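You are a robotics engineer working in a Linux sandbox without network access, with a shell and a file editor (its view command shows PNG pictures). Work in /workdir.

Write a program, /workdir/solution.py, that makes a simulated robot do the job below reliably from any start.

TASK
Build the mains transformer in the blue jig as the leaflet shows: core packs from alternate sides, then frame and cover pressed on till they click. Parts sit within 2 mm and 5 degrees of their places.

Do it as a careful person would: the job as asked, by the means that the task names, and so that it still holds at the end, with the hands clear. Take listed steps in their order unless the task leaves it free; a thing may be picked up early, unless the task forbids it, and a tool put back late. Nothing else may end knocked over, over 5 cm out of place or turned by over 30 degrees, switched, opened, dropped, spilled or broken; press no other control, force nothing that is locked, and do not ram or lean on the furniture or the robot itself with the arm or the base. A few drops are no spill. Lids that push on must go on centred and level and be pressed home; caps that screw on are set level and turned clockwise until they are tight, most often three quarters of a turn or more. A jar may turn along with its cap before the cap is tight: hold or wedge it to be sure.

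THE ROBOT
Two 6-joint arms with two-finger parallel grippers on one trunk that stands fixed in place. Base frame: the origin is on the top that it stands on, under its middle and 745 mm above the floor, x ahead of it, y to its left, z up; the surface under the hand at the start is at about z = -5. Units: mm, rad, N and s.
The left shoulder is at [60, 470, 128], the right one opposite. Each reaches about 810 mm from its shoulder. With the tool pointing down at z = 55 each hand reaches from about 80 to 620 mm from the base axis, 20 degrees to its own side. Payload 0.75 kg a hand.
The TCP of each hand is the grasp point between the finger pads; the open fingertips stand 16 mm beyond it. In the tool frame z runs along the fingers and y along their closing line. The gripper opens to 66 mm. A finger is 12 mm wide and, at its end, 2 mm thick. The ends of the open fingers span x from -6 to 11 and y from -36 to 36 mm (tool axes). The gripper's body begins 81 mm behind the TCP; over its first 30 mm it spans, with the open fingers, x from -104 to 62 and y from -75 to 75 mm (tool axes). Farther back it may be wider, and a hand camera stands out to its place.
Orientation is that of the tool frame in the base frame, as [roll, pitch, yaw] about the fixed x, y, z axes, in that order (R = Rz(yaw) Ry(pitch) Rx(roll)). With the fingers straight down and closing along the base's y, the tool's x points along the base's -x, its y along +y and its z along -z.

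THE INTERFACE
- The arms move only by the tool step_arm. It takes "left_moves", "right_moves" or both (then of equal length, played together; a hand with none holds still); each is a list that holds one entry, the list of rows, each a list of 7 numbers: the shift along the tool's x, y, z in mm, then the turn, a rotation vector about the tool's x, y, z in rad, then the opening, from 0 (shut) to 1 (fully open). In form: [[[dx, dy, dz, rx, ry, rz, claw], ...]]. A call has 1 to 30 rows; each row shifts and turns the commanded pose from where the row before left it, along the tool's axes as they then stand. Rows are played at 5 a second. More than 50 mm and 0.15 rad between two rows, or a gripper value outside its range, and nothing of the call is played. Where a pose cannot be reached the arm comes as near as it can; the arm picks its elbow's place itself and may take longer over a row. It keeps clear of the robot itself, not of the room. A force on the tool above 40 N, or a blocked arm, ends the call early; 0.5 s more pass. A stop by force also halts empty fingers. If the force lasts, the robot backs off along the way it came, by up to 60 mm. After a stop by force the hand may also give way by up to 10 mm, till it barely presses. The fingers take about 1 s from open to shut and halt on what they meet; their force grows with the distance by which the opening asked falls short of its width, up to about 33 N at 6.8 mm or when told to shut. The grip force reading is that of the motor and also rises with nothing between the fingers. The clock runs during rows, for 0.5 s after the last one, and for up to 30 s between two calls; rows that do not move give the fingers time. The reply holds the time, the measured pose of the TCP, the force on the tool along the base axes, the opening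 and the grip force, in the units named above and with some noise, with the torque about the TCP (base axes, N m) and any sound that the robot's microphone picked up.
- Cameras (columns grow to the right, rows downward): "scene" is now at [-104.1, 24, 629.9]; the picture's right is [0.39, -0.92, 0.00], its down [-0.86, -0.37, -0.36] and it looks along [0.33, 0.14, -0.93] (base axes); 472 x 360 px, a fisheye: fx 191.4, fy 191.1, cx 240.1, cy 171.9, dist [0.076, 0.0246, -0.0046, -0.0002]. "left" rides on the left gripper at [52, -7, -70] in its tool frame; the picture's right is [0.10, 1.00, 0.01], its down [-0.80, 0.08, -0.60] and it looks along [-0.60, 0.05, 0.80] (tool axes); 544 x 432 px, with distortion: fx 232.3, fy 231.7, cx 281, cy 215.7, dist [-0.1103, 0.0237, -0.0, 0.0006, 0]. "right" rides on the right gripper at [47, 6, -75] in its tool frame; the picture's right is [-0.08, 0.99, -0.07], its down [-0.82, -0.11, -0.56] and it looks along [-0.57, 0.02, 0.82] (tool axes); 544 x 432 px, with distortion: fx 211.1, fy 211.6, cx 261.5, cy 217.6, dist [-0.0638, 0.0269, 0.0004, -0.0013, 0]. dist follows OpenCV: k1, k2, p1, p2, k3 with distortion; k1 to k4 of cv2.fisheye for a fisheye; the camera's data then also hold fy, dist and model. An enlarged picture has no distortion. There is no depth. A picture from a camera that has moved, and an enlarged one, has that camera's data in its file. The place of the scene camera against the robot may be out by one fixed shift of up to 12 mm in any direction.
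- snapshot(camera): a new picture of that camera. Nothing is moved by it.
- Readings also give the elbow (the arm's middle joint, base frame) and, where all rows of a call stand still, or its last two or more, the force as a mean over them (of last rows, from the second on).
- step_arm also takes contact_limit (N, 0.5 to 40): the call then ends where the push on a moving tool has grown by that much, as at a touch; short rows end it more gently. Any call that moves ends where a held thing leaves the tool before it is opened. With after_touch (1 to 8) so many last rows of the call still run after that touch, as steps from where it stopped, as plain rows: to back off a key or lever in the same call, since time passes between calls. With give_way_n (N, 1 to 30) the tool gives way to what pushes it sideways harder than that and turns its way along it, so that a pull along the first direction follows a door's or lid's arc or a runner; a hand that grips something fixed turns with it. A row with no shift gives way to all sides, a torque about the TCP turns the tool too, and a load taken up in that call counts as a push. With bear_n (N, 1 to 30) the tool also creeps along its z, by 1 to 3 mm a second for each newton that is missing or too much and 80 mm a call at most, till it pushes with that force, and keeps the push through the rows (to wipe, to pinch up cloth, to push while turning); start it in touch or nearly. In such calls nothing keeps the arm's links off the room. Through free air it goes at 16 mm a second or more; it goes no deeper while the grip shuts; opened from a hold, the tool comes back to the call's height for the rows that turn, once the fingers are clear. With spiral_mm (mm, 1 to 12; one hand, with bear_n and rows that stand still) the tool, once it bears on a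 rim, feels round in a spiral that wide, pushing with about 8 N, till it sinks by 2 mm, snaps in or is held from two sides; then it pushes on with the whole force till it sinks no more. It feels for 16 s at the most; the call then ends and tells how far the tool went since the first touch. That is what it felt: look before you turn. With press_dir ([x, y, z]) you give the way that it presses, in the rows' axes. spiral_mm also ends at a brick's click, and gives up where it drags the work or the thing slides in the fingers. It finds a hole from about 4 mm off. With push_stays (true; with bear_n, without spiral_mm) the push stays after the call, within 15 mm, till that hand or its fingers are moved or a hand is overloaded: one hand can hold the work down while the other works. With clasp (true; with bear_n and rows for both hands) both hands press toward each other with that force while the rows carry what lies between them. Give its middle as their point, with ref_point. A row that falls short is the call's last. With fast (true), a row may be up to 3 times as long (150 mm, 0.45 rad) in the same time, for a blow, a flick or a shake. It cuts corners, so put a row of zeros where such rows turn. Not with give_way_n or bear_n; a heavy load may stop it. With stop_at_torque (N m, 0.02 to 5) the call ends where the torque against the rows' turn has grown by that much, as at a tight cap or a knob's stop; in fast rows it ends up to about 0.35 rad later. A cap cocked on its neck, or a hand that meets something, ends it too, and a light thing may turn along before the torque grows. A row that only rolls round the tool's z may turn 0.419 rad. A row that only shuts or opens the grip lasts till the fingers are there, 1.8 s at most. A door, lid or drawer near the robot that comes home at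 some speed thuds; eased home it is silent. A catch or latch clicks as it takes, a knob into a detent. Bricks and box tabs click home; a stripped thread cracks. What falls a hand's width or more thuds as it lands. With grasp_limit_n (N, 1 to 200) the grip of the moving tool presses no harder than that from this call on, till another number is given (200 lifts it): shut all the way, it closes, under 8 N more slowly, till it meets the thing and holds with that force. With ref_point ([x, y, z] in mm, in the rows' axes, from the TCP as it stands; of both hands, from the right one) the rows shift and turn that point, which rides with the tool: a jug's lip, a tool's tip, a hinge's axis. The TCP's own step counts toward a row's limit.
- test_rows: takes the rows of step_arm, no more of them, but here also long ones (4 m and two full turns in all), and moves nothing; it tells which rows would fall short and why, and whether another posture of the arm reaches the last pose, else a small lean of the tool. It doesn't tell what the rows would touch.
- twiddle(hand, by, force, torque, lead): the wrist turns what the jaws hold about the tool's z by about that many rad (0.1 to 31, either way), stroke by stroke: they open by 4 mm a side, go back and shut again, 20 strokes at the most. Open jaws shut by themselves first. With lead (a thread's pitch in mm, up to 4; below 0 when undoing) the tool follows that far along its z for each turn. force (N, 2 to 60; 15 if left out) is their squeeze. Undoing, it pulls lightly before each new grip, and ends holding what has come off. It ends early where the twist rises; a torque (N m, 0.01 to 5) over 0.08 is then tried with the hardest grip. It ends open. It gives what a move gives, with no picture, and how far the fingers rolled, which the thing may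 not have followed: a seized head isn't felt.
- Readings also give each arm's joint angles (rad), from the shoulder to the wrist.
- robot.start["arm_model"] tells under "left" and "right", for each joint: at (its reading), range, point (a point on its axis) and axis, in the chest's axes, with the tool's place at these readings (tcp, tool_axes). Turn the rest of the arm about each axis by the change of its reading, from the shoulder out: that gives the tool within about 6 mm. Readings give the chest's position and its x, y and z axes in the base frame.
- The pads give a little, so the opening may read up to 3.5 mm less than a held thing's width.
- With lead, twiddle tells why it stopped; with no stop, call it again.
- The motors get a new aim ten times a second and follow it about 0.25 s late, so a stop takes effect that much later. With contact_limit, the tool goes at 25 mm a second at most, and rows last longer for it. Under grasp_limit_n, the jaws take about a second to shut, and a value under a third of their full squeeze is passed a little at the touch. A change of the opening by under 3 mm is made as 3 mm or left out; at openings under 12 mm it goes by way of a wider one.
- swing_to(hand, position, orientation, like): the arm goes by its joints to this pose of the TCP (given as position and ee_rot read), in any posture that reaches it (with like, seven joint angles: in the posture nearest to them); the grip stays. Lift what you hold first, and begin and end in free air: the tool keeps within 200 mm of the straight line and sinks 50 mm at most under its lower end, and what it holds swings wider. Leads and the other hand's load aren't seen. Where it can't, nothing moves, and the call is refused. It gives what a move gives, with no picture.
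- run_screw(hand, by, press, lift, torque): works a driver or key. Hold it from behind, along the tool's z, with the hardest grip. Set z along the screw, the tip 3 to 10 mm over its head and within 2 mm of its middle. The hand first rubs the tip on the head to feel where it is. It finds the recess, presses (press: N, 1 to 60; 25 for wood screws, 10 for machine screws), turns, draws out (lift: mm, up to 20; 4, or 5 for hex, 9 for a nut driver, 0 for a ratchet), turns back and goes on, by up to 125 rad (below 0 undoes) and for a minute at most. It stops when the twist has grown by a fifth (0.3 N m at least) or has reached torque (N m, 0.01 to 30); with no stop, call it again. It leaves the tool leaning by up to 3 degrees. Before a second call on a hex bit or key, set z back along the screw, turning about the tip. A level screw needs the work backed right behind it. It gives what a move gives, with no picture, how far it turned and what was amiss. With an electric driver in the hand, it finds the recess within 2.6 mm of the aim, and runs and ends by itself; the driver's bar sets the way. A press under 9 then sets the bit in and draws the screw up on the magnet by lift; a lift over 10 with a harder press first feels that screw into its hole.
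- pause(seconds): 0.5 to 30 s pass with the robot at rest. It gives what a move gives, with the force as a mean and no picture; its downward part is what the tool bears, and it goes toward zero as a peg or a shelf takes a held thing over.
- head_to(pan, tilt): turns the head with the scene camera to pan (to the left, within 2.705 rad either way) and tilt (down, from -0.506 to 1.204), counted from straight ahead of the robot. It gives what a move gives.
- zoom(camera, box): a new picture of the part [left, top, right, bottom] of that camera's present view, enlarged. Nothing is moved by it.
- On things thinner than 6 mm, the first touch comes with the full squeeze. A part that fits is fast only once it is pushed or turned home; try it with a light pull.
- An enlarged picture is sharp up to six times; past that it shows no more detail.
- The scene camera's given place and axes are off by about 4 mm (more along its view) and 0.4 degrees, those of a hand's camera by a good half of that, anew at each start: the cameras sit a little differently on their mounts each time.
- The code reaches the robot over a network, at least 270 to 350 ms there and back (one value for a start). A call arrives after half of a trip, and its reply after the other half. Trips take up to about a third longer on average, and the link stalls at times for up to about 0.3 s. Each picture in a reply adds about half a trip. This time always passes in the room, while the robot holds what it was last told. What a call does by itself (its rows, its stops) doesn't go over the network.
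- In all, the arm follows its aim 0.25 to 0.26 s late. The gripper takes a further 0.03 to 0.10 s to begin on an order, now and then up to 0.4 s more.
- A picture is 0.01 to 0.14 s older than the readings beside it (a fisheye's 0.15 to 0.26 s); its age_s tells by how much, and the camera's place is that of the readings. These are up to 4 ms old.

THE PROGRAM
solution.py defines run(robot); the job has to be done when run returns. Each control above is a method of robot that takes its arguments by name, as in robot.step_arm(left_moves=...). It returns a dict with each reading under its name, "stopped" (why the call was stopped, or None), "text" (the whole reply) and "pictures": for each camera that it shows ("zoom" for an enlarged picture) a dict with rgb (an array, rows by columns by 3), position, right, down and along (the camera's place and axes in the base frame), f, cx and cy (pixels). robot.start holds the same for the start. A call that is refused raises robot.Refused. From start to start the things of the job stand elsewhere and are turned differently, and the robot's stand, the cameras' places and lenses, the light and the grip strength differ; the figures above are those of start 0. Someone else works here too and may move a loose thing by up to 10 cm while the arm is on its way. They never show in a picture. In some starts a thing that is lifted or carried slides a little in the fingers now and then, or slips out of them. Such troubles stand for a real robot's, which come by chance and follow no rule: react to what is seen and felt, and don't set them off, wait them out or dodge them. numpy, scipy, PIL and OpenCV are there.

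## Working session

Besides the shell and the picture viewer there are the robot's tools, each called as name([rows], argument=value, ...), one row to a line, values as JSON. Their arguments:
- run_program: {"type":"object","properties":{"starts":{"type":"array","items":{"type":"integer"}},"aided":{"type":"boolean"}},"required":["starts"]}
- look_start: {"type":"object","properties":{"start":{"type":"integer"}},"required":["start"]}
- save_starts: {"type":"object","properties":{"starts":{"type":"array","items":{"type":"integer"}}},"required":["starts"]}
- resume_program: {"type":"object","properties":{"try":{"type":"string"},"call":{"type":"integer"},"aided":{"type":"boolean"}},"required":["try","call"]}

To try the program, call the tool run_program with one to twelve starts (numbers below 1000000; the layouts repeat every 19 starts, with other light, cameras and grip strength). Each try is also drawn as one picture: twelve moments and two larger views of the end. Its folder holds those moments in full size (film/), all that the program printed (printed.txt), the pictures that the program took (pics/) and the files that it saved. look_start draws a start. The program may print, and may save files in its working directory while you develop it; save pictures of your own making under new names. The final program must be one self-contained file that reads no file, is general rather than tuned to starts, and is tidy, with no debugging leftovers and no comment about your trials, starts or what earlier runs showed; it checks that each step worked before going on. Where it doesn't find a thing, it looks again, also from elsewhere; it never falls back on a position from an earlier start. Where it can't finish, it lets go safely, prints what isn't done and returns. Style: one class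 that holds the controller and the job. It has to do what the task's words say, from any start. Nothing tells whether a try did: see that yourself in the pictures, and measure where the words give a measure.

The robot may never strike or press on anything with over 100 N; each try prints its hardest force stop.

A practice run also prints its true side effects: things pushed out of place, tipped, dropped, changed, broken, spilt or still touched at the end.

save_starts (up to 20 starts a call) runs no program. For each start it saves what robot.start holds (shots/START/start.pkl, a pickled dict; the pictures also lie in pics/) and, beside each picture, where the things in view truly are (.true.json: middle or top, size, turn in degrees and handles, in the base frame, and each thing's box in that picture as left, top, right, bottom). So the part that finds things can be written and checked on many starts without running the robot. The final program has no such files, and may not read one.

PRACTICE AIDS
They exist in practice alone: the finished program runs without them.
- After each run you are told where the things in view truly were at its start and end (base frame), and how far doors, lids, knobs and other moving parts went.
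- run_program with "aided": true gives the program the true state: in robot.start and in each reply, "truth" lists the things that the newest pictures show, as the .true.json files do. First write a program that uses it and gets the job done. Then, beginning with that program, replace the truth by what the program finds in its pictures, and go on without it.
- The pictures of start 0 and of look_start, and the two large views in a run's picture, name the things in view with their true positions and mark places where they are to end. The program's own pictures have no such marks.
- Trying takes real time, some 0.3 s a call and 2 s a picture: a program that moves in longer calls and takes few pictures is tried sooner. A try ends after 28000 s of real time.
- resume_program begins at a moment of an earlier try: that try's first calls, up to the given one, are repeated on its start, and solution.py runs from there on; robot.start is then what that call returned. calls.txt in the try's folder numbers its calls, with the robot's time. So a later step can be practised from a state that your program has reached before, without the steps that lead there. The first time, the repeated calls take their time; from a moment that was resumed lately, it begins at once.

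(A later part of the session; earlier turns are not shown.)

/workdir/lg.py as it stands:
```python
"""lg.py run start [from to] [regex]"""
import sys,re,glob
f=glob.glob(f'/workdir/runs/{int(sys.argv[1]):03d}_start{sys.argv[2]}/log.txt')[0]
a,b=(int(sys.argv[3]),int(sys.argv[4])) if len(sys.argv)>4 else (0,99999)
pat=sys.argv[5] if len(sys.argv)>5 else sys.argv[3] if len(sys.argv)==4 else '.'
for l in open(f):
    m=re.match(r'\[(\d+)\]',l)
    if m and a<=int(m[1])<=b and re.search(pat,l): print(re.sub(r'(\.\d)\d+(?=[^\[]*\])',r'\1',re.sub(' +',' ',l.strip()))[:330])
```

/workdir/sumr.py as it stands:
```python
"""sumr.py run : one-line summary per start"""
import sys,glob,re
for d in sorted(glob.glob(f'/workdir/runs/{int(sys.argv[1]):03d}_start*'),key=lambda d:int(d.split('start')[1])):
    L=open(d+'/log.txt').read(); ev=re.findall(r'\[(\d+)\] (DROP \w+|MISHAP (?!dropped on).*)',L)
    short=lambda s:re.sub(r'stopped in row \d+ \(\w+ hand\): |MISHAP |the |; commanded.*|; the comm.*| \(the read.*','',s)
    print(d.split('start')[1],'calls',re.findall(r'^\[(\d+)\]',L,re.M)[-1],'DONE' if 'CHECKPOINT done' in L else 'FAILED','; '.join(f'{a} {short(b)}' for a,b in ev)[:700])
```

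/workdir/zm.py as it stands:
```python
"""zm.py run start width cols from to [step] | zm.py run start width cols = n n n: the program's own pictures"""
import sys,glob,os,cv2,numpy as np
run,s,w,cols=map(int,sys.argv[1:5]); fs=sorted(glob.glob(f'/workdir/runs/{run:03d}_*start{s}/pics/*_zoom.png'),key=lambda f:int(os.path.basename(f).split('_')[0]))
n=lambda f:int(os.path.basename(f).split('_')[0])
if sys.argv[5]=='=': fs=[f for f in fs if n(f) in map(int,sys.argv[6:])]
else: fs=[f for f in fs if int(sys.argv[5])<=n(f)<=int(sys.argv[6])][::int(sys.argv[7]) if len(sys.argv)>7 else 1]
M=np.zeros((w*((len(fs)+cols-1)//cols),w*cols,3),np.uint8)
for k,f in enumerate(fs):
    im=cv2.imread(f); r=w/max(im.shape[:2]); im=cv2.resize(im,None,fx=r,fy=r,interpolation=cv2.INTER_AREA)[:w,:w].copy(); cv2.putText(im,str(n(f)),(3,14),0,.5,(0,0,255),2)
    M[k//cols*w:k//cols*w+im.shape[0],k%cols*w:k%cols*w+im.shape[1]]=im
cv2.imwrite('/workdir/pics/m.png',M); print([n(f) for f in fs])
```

run_program(starts=[146,147,148,149,150,151,152,153,154,155,156,157], aided=true)

```text
start 146: the program ran to its end; ended at 1706 s after 911 calls; force stops 0; side effects: none; picture: runs/047_start146/film.png
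truly, at the start (base frame, mm): mains coil middle [152.0, -140.0, 19.0], turned -115.0 degrees; e-shaped core pack middle [-44.0, -331.0, 8.0], turned 53.0 degrees; straight core pack middle [154.0, 22.0, 8.0], turned 133.0 degrees; e-shaped core pack middle [8.0, -262.0, 8.0], turned -158.0 degrees; straight core pack middle [220.0, 82.0, 8.0], turned 133.0 degrees; e-shaped core pack middle [-102.0, -287.0, 8.0], turned -143.0 degrees; straight core pack middle [114.0, 66.0, 8.0], turned 133.0 degrees; e-shaped core pack middle [-70.0, -209.0, 8.0], turned -90.0 degrees; straight core pack middle [179.0, 126.0, 8.0], turned 133.0 degrees; clamp frame middle [347.0, 42.0, 8.0], turned -61.0 degrees; terminal cover middle [251.0, 230.0, -2.0], turned -46.0 degrees; short pack rest middle [167.0, 74.0, -3.0], turned 43.0 degrees
truly, at the end (base frame, mm): mains coil middle [82.0, -90.0, 40.0], turned -136.0 degrees; e-shaped core pack middle [86.0, -87.0, 49.0], turned -135.0 degrees; straight core pack middle [68.0, -102.0, 49.0], turned -135.0 degrees; clamp frame middle [82.0, -90.0, 38.0], turned 45.0 degrees; terminal cover middle [82.0, -90.0, 70.0], turned 43.0 degrees
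Mishap in step 8: the E pack would not go home.
Mishap in step 8: the E pack would not go home.
Mishap in step 8: the E pack would not go home.
Mishap in step 9: the fingers did not close on the I pack.
The transformer is built; the frame and the cover have clicked.

start 147: the program ran to its end; ended at 1497 s after 746 calls; force stops 0; side effects: none; picture: runs/047_start147/film.png
truly, at the start (base frame, mm): mains coil middle [103.0, -195.0, 27.0], turned -75.0 degrees; e-shaped core pack middle [-167.0, -257.0, 16.0], turned 44.0 degrees; straight core pack middle [268.0, 4.0, 15.0], turned 148.0 degrees; e-shaped core pack middle [-103.0, -196.0, 16.0], turned -136.0 degrees; straight core pack middle [329.0, 68.0, 15.0], turned 27.0 degrees; e-shaped core pack middle [-238.0, -178.0, 16.0], turned 46.0 degrees; straight core pack middle [221.0, 33.0, 15.0], turned 148.0 degrees; e-shaped core pack middle [-166.0, -129.0, 16.0], turned 44.0 degrees; straight core pack middle [270.0, 98.0, 15.0], turned 154.0 degrees; clamp frame middle [187.0, 108.0, 16.0], turned -43.0 degrees; terminal cover middle [289.0, 200.0, 6.0], turned 70.0 degrees; short pack rest middle [267.0, 54.0, 5.0], turned 58.0 degrees
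truly, at the end (base frame, mm): straight core pack middle [46.0, -91.0, 33.0], turned -127.0 degrees; straight core pack middle [42.0, -88.0, 49.0], turned 53.0 degrees; straight core pack middle [23.0, -121.0, 41.0], turned 52.0 degrees; straight core pack middle [24.0, -121.0, 58.0], turned 53.0 degrees; clamp frame middle [35.0, -106.0, 47.0], turned 52.0 degrees; terminal cover middle [35.0, -106.0, 79.0], turned -127.0 degrees
Mishap in step 9: the I pack would not go home.
The cover has clicked, but was not seen in its place.
The transformer is built; the frame and the cover have clicked.

start 148: the program ran to its end; ended at 1524 s after 802 calls; force stops 0; side effects: none; picture: runs/047_start148/film.png
truly, at the start (base frame, mm): mains coil middle [227.0, 75.0, 25.0], turned 95.0 degrees; e-shaped core pack middle [183.0, 349.0, 14.0], turned -160.0 degrees; straight core pack middle [80.0, -243.0, 14.0], turned -138.0 degrees; e-shaped core pack middle [104.0, 320.0, 14.0], turned -160.0 degrees; straight core pack middle [159.0, -251.0, 14.0], turned 76.0 degrees; e-shaped core pack middle [212.0, 266.0, 14.0], turned -160.0 degrees; straight core pack middle [90.0, -176.0, 14.0], turned 76.0 degrees; e-shaped core pack middle [133.0, 238.0, 14.0], turned -160.0 degrees; straight core pack middle [173.0, -197.0, 14.0], turned 76.0 degrees; clamp frame middle [209.0, -55.0, 14.0], turned 111.0 degrees; terminal cover middle [105.0, 153.0, 4.0], turned -104.0 degrees; short pack rest middle [125.0, -214.0, 3.0], turned -14.0 degrees; long pack rest middle [160.0, 294.0, 3.0], turned -160.0 degrees
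truly, at the end (base frame, mm): mains coil middle [127.0, -9.0, 47.0], turned 87.0 degrees; straight core pack middle [127.0, -27.0, 55.0], turned -93.0 degrees; e-shaped core pack middle [128.0, -4.0, 55.0], turned -92.0 degrees; clamp frame middle [127.0, -9.0, 45.0], turned 87.0 degrees; terminal cover middle [127.0, -9.0, 77.0], turned -93.0 degrees; long pack rest middle [160.0, 293.0, 3.0], turned -161.0 degrees; short pack rest middle [125.0, -214.0, 3.0], turned -14.0 degrees
The transformer is built; the frame and the cover have clicked.

start 149: the program ran to its end; ended at 1506 s after 785 calls; force stops 0; side effects: none; picture: runs/047_start149/film.png
truly, at the start (base frame, mm): mains coil middle [172.0, -187.0, 17.0], turned 173.0 degrees; e-shaped core pack middle [-131.0, -292.0, 8.0], turned -117.0 degrees; straight core pack middle [325.0, 118.0, 8.0], turned 144.0 degrees; e-shaped core pack middle [-57.0, -228.0, 8.0], turned 134.0 degrees; straight core pack middle [377.0, 190.0, 8.0], turned 144.0 degrees; e-shaped core pack middle [-189.0, -256.0, 8.0], turned 61.0 degrees; straight core pack middle [277.0, 153.0, 8.0], turned 144.0 degrees; e-shaped core pack middle [-160.0, -182.0, 8.0], turned -120.0 degrees; straight core pack middle [330.0, 225.0, 8.0], turned 144.0 degrees; clamp frame middle [199.0, 109.0, 7.0], turned 147.0 degrees; terminal cover middle [113.0, 49.0, -2.0], turned 116.0 degrees; short pack rest middle [327.0, 171.0, -3.0], turned 54.0 degrees
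truly, at the end (base frame, mm): mains coil middle [98.0, -86.0, 37.0], turned 50.0 degrees; e-shaped core pack middle [101.0, -82.0, 45.0], turned -130.0 degrees; straight core pack middle [88.0, -99.0, 30.0], turned -130.0 degrees; straight core pack middle [110.0, -73.0, 22.0], turned 50.0 degrees; straight core pack middle [109.0, -72.0, 37.0], turned 50.0 degrees; straight core pack middle [88.0, -98.0, 45.0], turned -130.0 degrees; clamp frame middle [98.0, -86.0, 35.0], turned -131.0 degrees; terminal cover middle [98.0, -86.0, 65.0], turned -131.0 degrees; short pack rest middle [327.0, 171.0, -3.0], turned 54.0 degrees
The transformer is built; the frame and the cover have clicked.

start 150: the program ran to its end; ended at 1528 s after 788 calls; force stops 0; side effects: none; picture: runs/047_start150/film.png
truly, at the start (base frame, mm): mains coil middle [380.0, -76.0, 25.0], turned 86.0 degrees; e-shaped core pack middle [-7.0, -332.0, 14.0], turned -68.0 degrees; straight core pack middle [154.0, 70.0, 14.0], turned 135.0 degrees; e-shaped core pack middle [17.0, -244.0, 14.0], turned -153.0 degrees; straight core pack middle [217.0, 132.0, 14.0], turned 135.0 degrees; e-shaped core pack middle [-109.0, -294.0, 14.0], turned 71.0 degrees; straight core pack middle [112.0, 112.0, 14.0], turned 135.0 degrees; e-shaped core pack middle [-81.0, -211.0, 14.0], turned 71.0 degrees; straight core pack middle [175.0, 174.0, 14.0], turned 135.0 degrees; clamp frame middle [342.0, 118.0, 14.0], turned -94.0 degrees; terminal cover middle [92.0, -10.0, 4.0], turned 135.0 degrees; short pack rest middle [164.0, 122.0, 3.0], turned 45.0 degrees
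truly, at the end (base frame, mm): mains coil middle [103.0, -143.0, 47.0], turned 58.0 degrees; e-shaped core pack middle [105.0, -138.0, 56.0], turned -123.0 degrees; clamp frame middle [103.0, -143.0, 46.0], turned -123.0 degrees; terminal cover middle [103.0, -143.0, 78.0], turned -123.0 degrees
Mishap in step 4: stopped in row 6 (right hand): the held thing left the tool; the commanded pose is now the measured one.
Mishap in step 7: stopped in row 7 (left hand): the held thing left the tool; the commanded pose is now the measured one.
The transformer is built; the frame and the cover have clicked.

start 151: the program ran to its end; ended at 1356 s after 697 calls; force stops 0; side effects: none; picture: runs/047_start151/film.png
truly, at the start (base frame, mm): mains coil middle [19.0, -202.0, 24.0], turned 129.0 degrees; e-shaped core pack middle [-78.0, -308.0, 14.0], turned 59.0 degrees; straight core pack middle [251.0, 6.0, 15.0], turned 127.0 degrees; e-shaped core pack middle [-32.0, -232.0, 14.0], turned 59.0 degrees; straight core pack middle [320.0, 57.0, 15.0], turned 127.0 degrees; e-shaped core pack middle [-158.0, -260.0, 14.0], turned 59.0 degrees; straight core pack middle [224.0, 32.0, 15.0], turned -62.0 degrees; e-shaped core pack middle [-102.0, -195.0, 14.0], turned -130.0 degrees; straight core pack middle [282.0, 118.0, 15.0], turned 45.0 degrees; clamp frame middle [97.0, 115.0, 14.0], turned -161.0 degrees; terminal cover middle [75.0, 303.0, 4.0], turned 118.0 degrees; short pack rest middle [268.0, 55.0, 4.0], turned 37.0 degrees
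truly, at the end (base frame, mm): mains coil middle [118.0, -81.0, 45.0], turned 52.0 degrees; straight core pack middle [129.0, -67.0, 30.0], turned -128.0 degrees; e-shaped core pack middle [121.0, -78.0, 53.0], turned -128.0 degrees; straight core pack middle [107.0, -95.0, 53.0], turned -128.0 degrees; e-shaped core pack middle [116.0, -85.0, 45.0], turned 52.0 degrees; straight core pack middle [107.0, -95.0, 38.0], turned -128.0 degrees; straight core pack middle [129.0, -67.0, 45.0], turned -128.0 degrees; clamp frame middle [118.0, -81.0, 43.0], turned 52.0 degrees; terminal cover middle [118.0, -81.0, 74.0], turned -128.0 degrees
The transformer is built; the frame and the cover have clicked.

start 152: the program ran to its end; ended at 1691 s after 833 calls; force stops 0; side effects: none; picture: runs/047_start152/film.png
truly, at the start (base frame, mm): mains coil middle [337.0, 232.0, 23.0], turned 157.0 degrees; e-shaped core pack middle [-100.0, -210.0, 13.0], turned 28.0 degrees; straight core pack middle [241.0, 66.0, 13.0], turned 152.0 degrees; e-shaped core pack middle [-21.0, -169.0, 13.0], turned 28.0 degrees; straight core pack middle [306.0, 115.0, 13.0], turned 123.0 degrees; e-shaped core pack middle [-143.0, -128.0, 13.0], turned 28.0 degrees; straight core pack middle [200.0, 116.0, 13.0], turned 123.0 degrees; e-shaped core pack middle [-75.0, -79.0, 13.0], turned -104.0 degrees; straight core pack middle [282.0, 155.0, 13.0], turned -83.0 degrees; clamp frame middle [125.0, -189.0, 13.0], turned 32.0 degrees; terminal cover middle [243.0, 409.0, 3.0], turned 55.0 degrees; short pack rest middle [253.0, 116.0, 2.0], turned 33.0 degrees
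truly, at the end (base frame, mm): mains coil middle [108.0, -24.0, 45.0], turned 45.0 degrees; e-shaped core pack middle [105.0, -28.0, 45.0], turned 44.0 degrees; straight core pack middle [121.0, -12.0, 29.0], turned -136.0 degrees; straight core pack middle [122.0, -13.0, 45.0], turned 44.0 degrees; straight core pack middle [80.0, -52.0, 29.0], turned 52.0 degrees; e-shaped core pack middle [111.0, -22.0, 53.0], turned -135.0 degrees; straight core pack middle [96.0, -37.0, 37.0], turned 44.0 degrees; clamp frame middle [108.0, -24.0, 43.0], turned 44.0 degrees; terminal cover middle [108.0, -24.0, 74.0], turned -135.0 degrees
Mishap in step 7: stopped in row 7 (left hand): the held thing left the tool; the commanded pose is now the measured one.
Mishap in step 8: there is no free way for the arm.
Mishap in step 8: there is no free way for the arm.
The transformer is built; the frame and the cover have clicked.

start 153: the program ran to its end; ended at 1273 s after 685 calls; force stops 0; side effects: none; picture: runs/047_start153/film.png
truly, at the start (base frame, mm): mains coil middle [265.0, 99.0, 29.0], turned 98.0 degrees; e-shaped core pack middle [96.0, 307.0, 18.0], turned -179.0 degrees; straight core pack middle [64.0, -188.0, 17.0], turned 55.0 degrees; e-shaped core pack middle [20.0, 302.0, 18.0], turned 3.0 degrees; straight core pack middle [138.0, -239.0, 17.0], turned 55.0 degrees; e-shaped core pack middle [92.0, 222.0, 18.0], turned -141.0 degrees; straight core pack middle [88.0, -146.0, 17.0], turned -80.0 degrees; e-shaped core pack middle [11.0, 215.0, 18.0], turned -50.0 degrees; straight core pack middle [162.0, -199.0, 17.0], turned -51.0 degrees; clamp frame middle [176.0, 298.0, 19.0], turned 99.0 degrees; terminal cover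 middle [231.0, -1.0, 8.0], turned -41.0 degrees; short pack rest middle [118.0, -189.0, 6.0], turned -35.0 degrees; long pack rest middle [55.0, 261.0, 7.0], turned -179.0 degrees
truly, at the end (base frame, mm): mains coil middle [100.0, 45.0, 52.0], turned 91.0 degrees; e-shaped core pack middle [100.0, 50.0, 61.0], turned -89.0 degrees; straight core pack middle [102.0, 26.0, 61.0], turned -89.0 degrees; clamp frame middle [100.0, 45.0, 50.0], turned 91.0 degrees; terminal cover middle [100.0, 45.0, 84.0], turned -89.0 degrees
The transformer is built; the frame and the cover have clicked.

start 154: the program ran to its end; ended at 1579 s after 824 calls; force stops 0; side effects: none; picture: runs/047_start154/film.png
truly, at the start (base frame, mm): mains coil middle [21.0, 337.0, 27.0], turned -144.0 degrees; e-shaped core pack middle [-17.0, -263.0, 16.0], turned 58.0 degrees; straight core pack middle [344.0, 81.0, 16.0], turned 144.0 degrees; e-shaped core pack middle [5.0, -174.0, 16.0], turned 64.0 degrees; straight core pack middle [405.0, 151.0, 16.0], turned 55.0 degrees; e-shaped core pack middle [-113.0, -211.0, 16.0], turned 64.0 degrees; straight core pack middle [305.0, 117.0, 16.0], turned -93.0 degrees; e-shaped core pack middle [-84.0, -139.0, 16.0], turned -32.0 degrees; straight core pack middle [348.0, 188.0, 16.0], turned 144.0 degrees; clamp frame middle [122.0, 307.0, 17.0], turned 51.0 degrees; terminal cover middle [303.0, 21.0, 7.0], turned 55.0 degrees; short pack rest middle [346.0, 134.0, 6.0], turned 54.0 degrees
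truly, at the end (base frame, mm): mains coil middle [114.0, -59.0, 48.0], turned -120.0 degrees; e-shaped core pack middle [116.0, -55.0, 41.0], turned -120.0 degrees; straight core pack middle [123.0, -44.0, 49.0], turned 60.0 degrees; e-shaped core pack middle [116.0, -55.0, 57.0], turned -120.0 degrees; straight core pack middle [105.0, -75.0, 41.0], turned 60.0 degrees; e-shaped core pack middle [111.0, -63.0, 49.0], turned 60.0 degrees; straight core pack middle [123.0, -43.0, 33.0], turned 60.0 degrees; e-shaped core pack middle [112.0, -63.0, 33.0], turned 60.0 degrees; straight core pack middle [104.0, -75.0, 57.0], turned 60.0 degrees; clamp frame middle [114.0, -59.0, 46.0], turned 60.0 degrees; terminal cover middle [114.0, -59.0, 77.0], turned 60.0 degrees
Mishap in step 7: the I pack does not sit in its place.
The transformer is built; the frame and the cover have clicked.

start 155: the program ran to its end; ended at 1951 s after 1016 calls; force stops 0; side effects: none; picture: runs/047_start155/film.png
truly, at the start (base frame, mm): mains coil middle [218.0, 234.0, 22.0], turned 140.0 degrees; e-shaped core pack middle [504.0, 217.0, 11.0], turned 141.0 degrees; straight core pack middle [38.0, -212.0, 10.0], turned 41.0 degrees; e-shaped core pack middle [438.0, 271.0, 11.0], turned 141.0 degrees; straight core pack middle [93.0, -284.0, 10.0], turned -149.0 degrees; e-shaped core pack middle [453.0, 161.0, 11.0], turned 79.0 degrees; straight core pack middle [81.0, -175.0, 10.0], turned 41.0 degrees; e-shaped core pack middle [382.0, 202.0, 11.0], turned 52.0 degrees; straight core pack middle [137.0, -239.0, 10.0], turned 41.0 degrees; clamp frame middle [321.0, 301.0, 12.0], turned -83.0 degrees; terminal cover middle [493.0, 319.0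, 1.0], turned 55.0 degrees; short pack rest middle [88.0, -226.0, 0.0], turned -49.0 degrees
truly, at the end (base frame, mm): mains coil middle [185.0, 24.0, 45.0], turned 59.0 degrees; e-shaped core pack middle [187.0, 28.0, 54.0], turned -120.0 degrees; e-shaped core pack middle [183.0, 19.0, 45.0], turned 59.0 degrees; straight core pack middle [196.0, 40.0, 29.0], turned 60.0 degrees; straight core pack middle [175.0, 8.0, 54.0], turned 60.0 degrees; e-shaped core pack middle [187.0, 28.0, 37.0], turned -121.0 degrees; clamp frame middle [185.0, 24.0, 43.0], turned -120.0 degrees; terminal cover middle [185.0, 24.0, 76.0], turned 59.0 degrees; long pack rest middle [445.0, 209.0, 0.0], turned 141.0 degrees
Mishap in step 8: the E pack would not go home.
Mishap in step 8: the E pack would not go home.
The transformer is built; the frame and the cover have clicked.

start 156: the program ran to its end; ended at 1537 s after 761 calls; force stops 0; side effects: none; picture: runs/047_start156/film.png
truly, at the start (base frame, mm): mains coil middle [260.0, 96.0, 24.0], turned -100.0 degrees; e-shaped core pack middle [2.0, -293.0, 15.0], turned 13.0 degrees; straight core pack middle [77.0, 84.0, 15.0], turned 145.0 degrees; e-shaped core pack middle [-48.0, -223.0, 15.0], turned -110.0 degrees; straight core pack middle [126.0, 154.0, 15.0], turned 145.0 degrees; e-shaped core pack middle [-53.0, -335.0, 15.0], turned 124.0 degrees; straight core pack middle [30.0, 117.0, 15.0], turned 145.0 degrees; e-shaped core pack middle [-97.0, -266.0, 15.0], turned 93.0 degrees; straight core pack middle [79.0, 187.0, 15.0], turned 145.0 degrees; clamp frame middle [269.0, 228.0, 15.0], turned 12.0 degrees; terminal cover middle [186.0, -88.0, 5.0], turned 80.0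 degrees
truly, at the end (base frame, mm): mains coil middle [99.0, -80.0, 44.0], turned -99.0 degrees; e-shaped core pack middle [98.0, -84.0, 45.0], turned 82.0 degrees; straight core pack middle [97.0, -97.0, 52.0], turned 82.0 degrees; e-shaped core pack middle [100.0, -76.0, 52.0], turned -98.0 degrees; straight core pack middle [102.0, -64.0, 45.0], turned -98.0 degrees; clamp frame middle [99.0, -80.0, 43.0], turned 81.0 degrees; terminal cover middle [99.0, -80.0, 72.0], turned 82.0 degrees
The transformer is built; the frame and the cover have clicked.

start 157: the program ran to its end; ended at 1446 s after 760 calls; force stops 0; side effects: none; picture: runs/047_start157/film.png
truly, at the start (base frame, mm): mains coil middle [448.0, 331.0, 19.0], turned 3.0 degrees; e-shaped core pack middle [72.0, -297.0, 9.0], turned -71.0 degrees; straight core pack middle [248.0, 176.0, 9.0], turned 175.0 degrees; e-shaped core pack middle [151.0, -282.0, 9.0], turned 109.0 degrees; straight core pack middle [246.0, 254.0, 9.0], turned -105.0 degrees; e-shaped core pack middle [44.0, -235.0, 9.0], turned 22.0 degrees; straight core pack middle [192.0, 181.0, 9.0], turned 82.0 degrees; e-shaped core pack middle [126.0, -202.0, 9.0], turned 22.0 degrees; straight core pack middle [199.0, 265.0, 9.0], turned 175.0 degrees; clamp frame middle [221.0, -79.0, 9.0], turned -140.0 degrees; terminal cover middle [116.0, 130.0, -1.0], turned -104.0 degrees; long pack rest middle [100.0, -262.0, -2.0], turned 22.0 degrees; short pack rest middle [223.0, 220.0, -2.0], turned 85.0 degrees
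truly, at the end (base frame, mm): mains coil middle [141.0, -1.0, 41.0], turned 56.0 degrees; e-shaped core pack middle [144.0, 3.0, 49.0], turned -124.0 degrees; straight core pack middle [151.0, 14.0, 41.0], turned 56.0 degrees; straight core pack middle [131.0, -16.0, 49.0], turned -124.0 degrees; clamp frame middle [141.0, -1.0, 39.0], turned -124.0 degrees; terminal cover middle [141.0, -1.0, 70.0], turned 56.0 degrees; short pack rest middle [224.0, 220.0, -2.0], turned 85.0 degrees; long pack rest middle [100.0, -262.0, -2.0], turned 22.0 degrees
The transformer is built; the frame and the cover have clicked.
```

```bash
cd /workdir && python sumr.py 47; python lg.py 047 152 'CHECKPOINT|TRUE|pinched|RESULT [78]|core' | tail -32 | cut -c1-250
```

```text
146 calls 910 DONE 546 E pack would not go home; 559 E pack would not go home; 611 E pack would not go home; 678 fingers did not close on I pack
147 calls 744 DONE 553 I pack would not go home
148 calls 800 DONE 
149 calls 784 DONE 
150 calls 787 DONE 227 held thing left tool; 414 held thing left tool
151 calls 695 DONE 
152 calls 831 DONE 435 held thing left tool; 542 there is no free way for arm; 543 there is no free way for arm
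153 calls 683 DONE 
154 calls 822 DONE 499 I pack does not sit in its place
155 calls 1015 DONE 646 E pack would not go home; 779 E pack would not go home
156 calls 760 DONE 
157 calls 759 DONE 
[452] CHECKPOINT I pack robot time 910.400 real 780.669
[465] CHECKPOINT held robot time 930.100 real 793.613
[505] pinched 45.840 [0.0 0.2 0.8]
[513] TRUE ma 109,-25,45 y45 t0 | e- 105,-28,45 y45 t0 | st 122,-11,29 y-134 t0 | e- 105,-27,29 y45 t0 | st 121,-13,45 y45 t0 | e- 112,-21,37 y-135 t0 | st 96,-37,37 y45 t0
[518] V166 core [2] [0] 1.267
[525] V168 core [4] [0] 1.477
[525] CHECKPOINT E pack robot time 1033.100 real 874.594
[542] CHECKPOINT held robot time 1069.000 real 897.150
[542] CHECKPOINT mishap robot time 1069.000 real 906.960
[543] CHECKPOINT E pack robot time 1081.700 real 915.709
[543] CHECKPOINT held robot time 1081.700 real 915.710
[543] CHECKPOINT mishap robot time 1081.700 real 924.551
[544] CHECKPOINT E pack robot time 1093.000 real 931.886
[555] CHECKPOINT E pack robot time 1131.100 real 967.915
[577] CHECKPOINT held robot time 1173.100 real 992.538
[625] RESULT 7 E pack [-0.1 0.0 0.1 0.1 0.0 -0.2]
[625] TRUE ma 109,-25,45 y45 t0 | e- 105,-28,45 y44 t0 | st 122,-11,29 y-135 t0 | st 122,-13,45 y44 t0 | e- 112,-21,37 y-135 t0 | e- 112,-22,53 y-136 t0 | st 96,-38,37 y44 t0
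[625] CHECKPOINT I pack robot time 1259.700 real 1088.557
[658] CHECKPOINT I pack robot time 1352.200 real 1156.765
[673] CHECKPOINT held robot time 1381.700 real 1176.417
[702] RESULT 7 E pack [-0.7 0.0 -0.1 -0.0 0.1 0.0]
[703] RESULT 8 I pack [-0.3 0.0 -0.3 -0.0 -0.1 0.2]
[703] TRUE ma 109,-25,45 y45 t0 | e- 105,-28,45 y44 t0 | st 122,-11,29 y-135 t0 | e- 105,-27,29 y45 t0 | st 122,-13,45 y44 t0 | st 95,-38,53 y-135 t0 | e- 112,-22,53 y-136 t0 | st 96,-38,37 y44 t0
[709] V213 core [2, 6] [0, 0] 1.267
[716] V215 core [4] [0] 1.477
[716] CHECKPOINT frame robot time 1465.500 real 1251.212
[735] CHECKPOINT held robot time 1503.200 real 1274.647
[786] TRUE ma 109,-25,45 y45 t0 | e- 105,-28,45 y44 t0 | st 121,-12,29 y-136 t0 | e- 105,-28,29 y45 t0 | st 122,-13,45 y44 t0 | e- 112,-21,37 y-136 t0 | st 80,-52,29 y52 t90 | e- 111,-22,53 y-136 t0 | st 96,-37,37 y44 t0 | cl 109,-25,43 y44 t0
[786] CHECKPOINT cover robot time 1599.900 real 1397.075
[803] CHECKPOINT held robot time 1637.300 real 1418.273
[831] TRUE ma 108,-24,45 y45 t0 | e- 105,-28,45 y44 t0 | st 121,-12,29 y-136 t0 | st 122,-13,45 y44 t0 | st 80,-52,29 y52 t90 | e- 111,-22,53 y-135 t0 | st 96,-37,37 y44 t0 | cl 108,-24,43 y44 t0 | te 108,-24,74 y-135 t0
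[831] CHECKPOINT done robot time 1680.900 real 1464.092
```

```bash
cd /workdir && python lg.py 047 152 716 790 | grep -v TRUE | cut -c1-150; python zm.py 047 152 420 4 735 790
```

```text
[716] V215 core [4] [0] 1.477
[716] CHECKPOINT frame robot time 1465.500 real 1251.212
[716] plan 0.000 right [ 117.9 -192.1 -4.4] [-0. -1. -0.] 20 None
[720] V216 match frame 0.880 [ 1.7 3.6 -1.6 -0.1 0.0 -0.0]
[720] V217 match frame 0.888 [ 0.0 -0.0 -0.1 -0.0 -0.0 0.0]
[720] V218 match frame 0.325 [-2.3 -0.9 2.4 -0.0 -0.0 0.0]
[720] V219 match frame 0.442 [-3.9 2.6 2.7 0.1 -0.1 0.0]
[724] V220 match frame 0.873 [ 0.2 -0.6 1.8 0.2 0.1 0.1]
[724] settle 0 [ 0.9 -0.1 0.4 0.7 -0.1 -0.1] None
[731] settle 6 [-0.2 0.6 0.7 0.1 0.1 -0.2] None
[732] closed 51.800 52.300 24.800 [0.0 0.3 0.6]
[735] V221 match frame 0.863 [ 0.1 -0.8 0.0 -0.1 -0.2 0.0]
[735] CHECKPOINT held robot time 1503.200 real 1274.647
[738] V222 match frame 0.861 [-0.2 0.3 -0.0 0.0 0.3 0.0]
[740] V223 match jig 0.913 [-0.3 0.3 0.0 -0.4 -0.3 0.0]
[742] settle 1 [-0.9 0.7 -0.3 0.1 0.0 0.4] None
[744] V224 match frame 0.870 [ 0.2 -0.3 -0.4 0.1 -0.0 -0.0]
[746] V225 match jig 0.922 [ 0.1 0. -0.4 -0.4 -0.3 0.0]
[748] settle 2 [-0.1 -0.3 -0.2 -0.3 -0.1 -0.1] None
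[748] lower 0.000 [ 0.2 0.1 37.5 0.3 -0.1 0.1] [0.2, 3.4, -0.6]
[749] lower 0.000 [ 0.4 0. 34.3 0.3 -0.1 0.0] [0.5, 0.2, 1.0]
[750] lower 0.000 [ 0.9 -0.6 31.0 -0.0 -0.2 -0.0] [1.0, 0.9, 2.4]
[751] lower 0.250 [ 0.9 -0.1 30.1 0.1 -0.3 -0.1 ] [-0.5, -1.6, 6.6]
[752] lower 0.250 [-1.1 0.1 29.4 0.1 0.1 -0.2] [-0.6, -0.7, -0.7]
[753] lower 0.575 [-0.9 -0.1 29.4 0.0 0.1 -0.2] [-0.3, 1.1, 1.7]
[754] lower 0.997 [-0.7 0.5 29.5 0.2 0.0 -0.3] [0.0, 3.8, 2.8]
[755] lower 1.547 [-0.3 -0.3 29.3 -0.0 0. -0.2] [-0.3, 1.0, -1.1]
[756] lower 1.547 [-0.4 -0.3 27.6 -0.0 0.1 -0.1 ] [0.7, 1.7, -1.0]
[757] lower 2.261 [-0.3 -0.1 27.2 -0.0 0.1 -0.2] [0.6, 2.4, 0.2]
[758] lower 2.261 [ 0.0 -0.6 26. -0.1 0.1 -0.2] [-0.5, 0.0, 0.3]
[759] lower 2.261 [-0.8 -0.2 24.5 -0.2 0.2 -0.2] [-0.2, 2.8, 0.3]
[760] lower 2.261 [-0.0 -0.7 23.0 -0.4 0.1 -0.2] [-0.3, 2.3, -0.4]
[761] lower 2.261 [ 0.8 0.1 21.8 -0.2 0.1 -0.1] [-0.4, 2.8, -0.8]
[762] lower 3.189 [-0.4 -0.7 21.4 -0.4 0.3 -0.2] [-0.6, -3.1, 0.7]
[763] lower 0.000 [ 0.0 -0.4 19.3 -0.4 0.2 -0.2] [0.6, 4.5, 0.5]
[764] lower 0.000 [-0.1 -0.3 14.5 -0.1 0.1 -0.2] [0.2, 6.0, -0.8]
[765] lower 0.000 [ 0.6 0.2 11.0 -0.0 -0.1 -0.2] [0.6, 0.6, 1.8]
[766] lower 0.000 [ 0.2 -0.4 6.7 -0.0 -0.1 0.0] [-1.2, -2.5, 1.1]
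[767] lower 0.250 [ 0.3 -0.0 3.8 0.2 -0.4 -0.0] [0.2, 0.4, 1.4]
[768] lower 0.250 [ 0.6 0.4 3.1 0.3 -0.4 -0.0] [-0.1, 5.4, -1.3]
[769] lower 0.575 [ 0.6 0.7 3.1 0.3 -0.4 -0.1] [0.5, 0.7, -0.5]
[770] lower 0.997 [-0.0 0.4 3.0 0.3 -0.2 -0.0] [-1.2, 0.4, -1.3]
[771] lower 1.547 [ 0.3 -0.0 2.8 0.2 -0.3 -0.0] [-0.1, -0.9, -1.3]
[772] lower 1.547 [-0.3 -0.7 2. 0.0 -0.1 -0.2] [-0.1, 0.6, -1.2]
[773] press 4.000 [0.1, 1.2, 0.7] [-0. 0.4 -0.4 0.1 -0.0 0. ]
[774] press 6.000 [-0.5, -1.9, 0.8] [-0.1 -0.1 -1.7 -0.0 -0.0 0. ]
[775] press 8.000 [0.3, -3.2, 5.2] [-0.1 -0.1 -1.9 -0.0 -0.0 0. ]
[776] press 10.000 [0.0, 0.2, 9.6] [-0.1 0. -2. 0.0 0.0 -0. ]
[777] press 12.000 [-0.9, -2.4, 12.9] [-0.1 -0.1 -2.1 -0.1 0.0 -0. ]
[778] TXT step_arm ['heard: snap']
[778] press 14.000 [0.0, 0.3, 14.7] [ 0.3 0.3 -2.9 -0.1 0.0 -0. ]
[784] V226 match jig 0.918 [ 0.2 0.0 -0.0 -0.3 -0.2 0.0]
[785] V227 match coil 0.922 [ 0.0 -0.1 -0.1 0.1 0.1 0.0]
[785] RESULT 0 coil [-0.6 -0.3 0.1 -0.1 -0.0 -0.4]
[786] V228 match frame 0.893 [-0.2 0.5 0.0 0.1 -0.5 -0.0]
[786] RESULT 9 frame [ 0.3 0.0 -0.8 -0.3 -0.6 -0.3]
[786] CHECKPOINT cover robot time 1599.900 real 1397.075
[786] plan 0.266 left [245. 420.3 -4.8 ] [-0. -1. -0.] 30 None
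[736, 740, 742, 750, 752, 757, 758, 759, 760, 765, 766, 772, 773, 777, 781]
```

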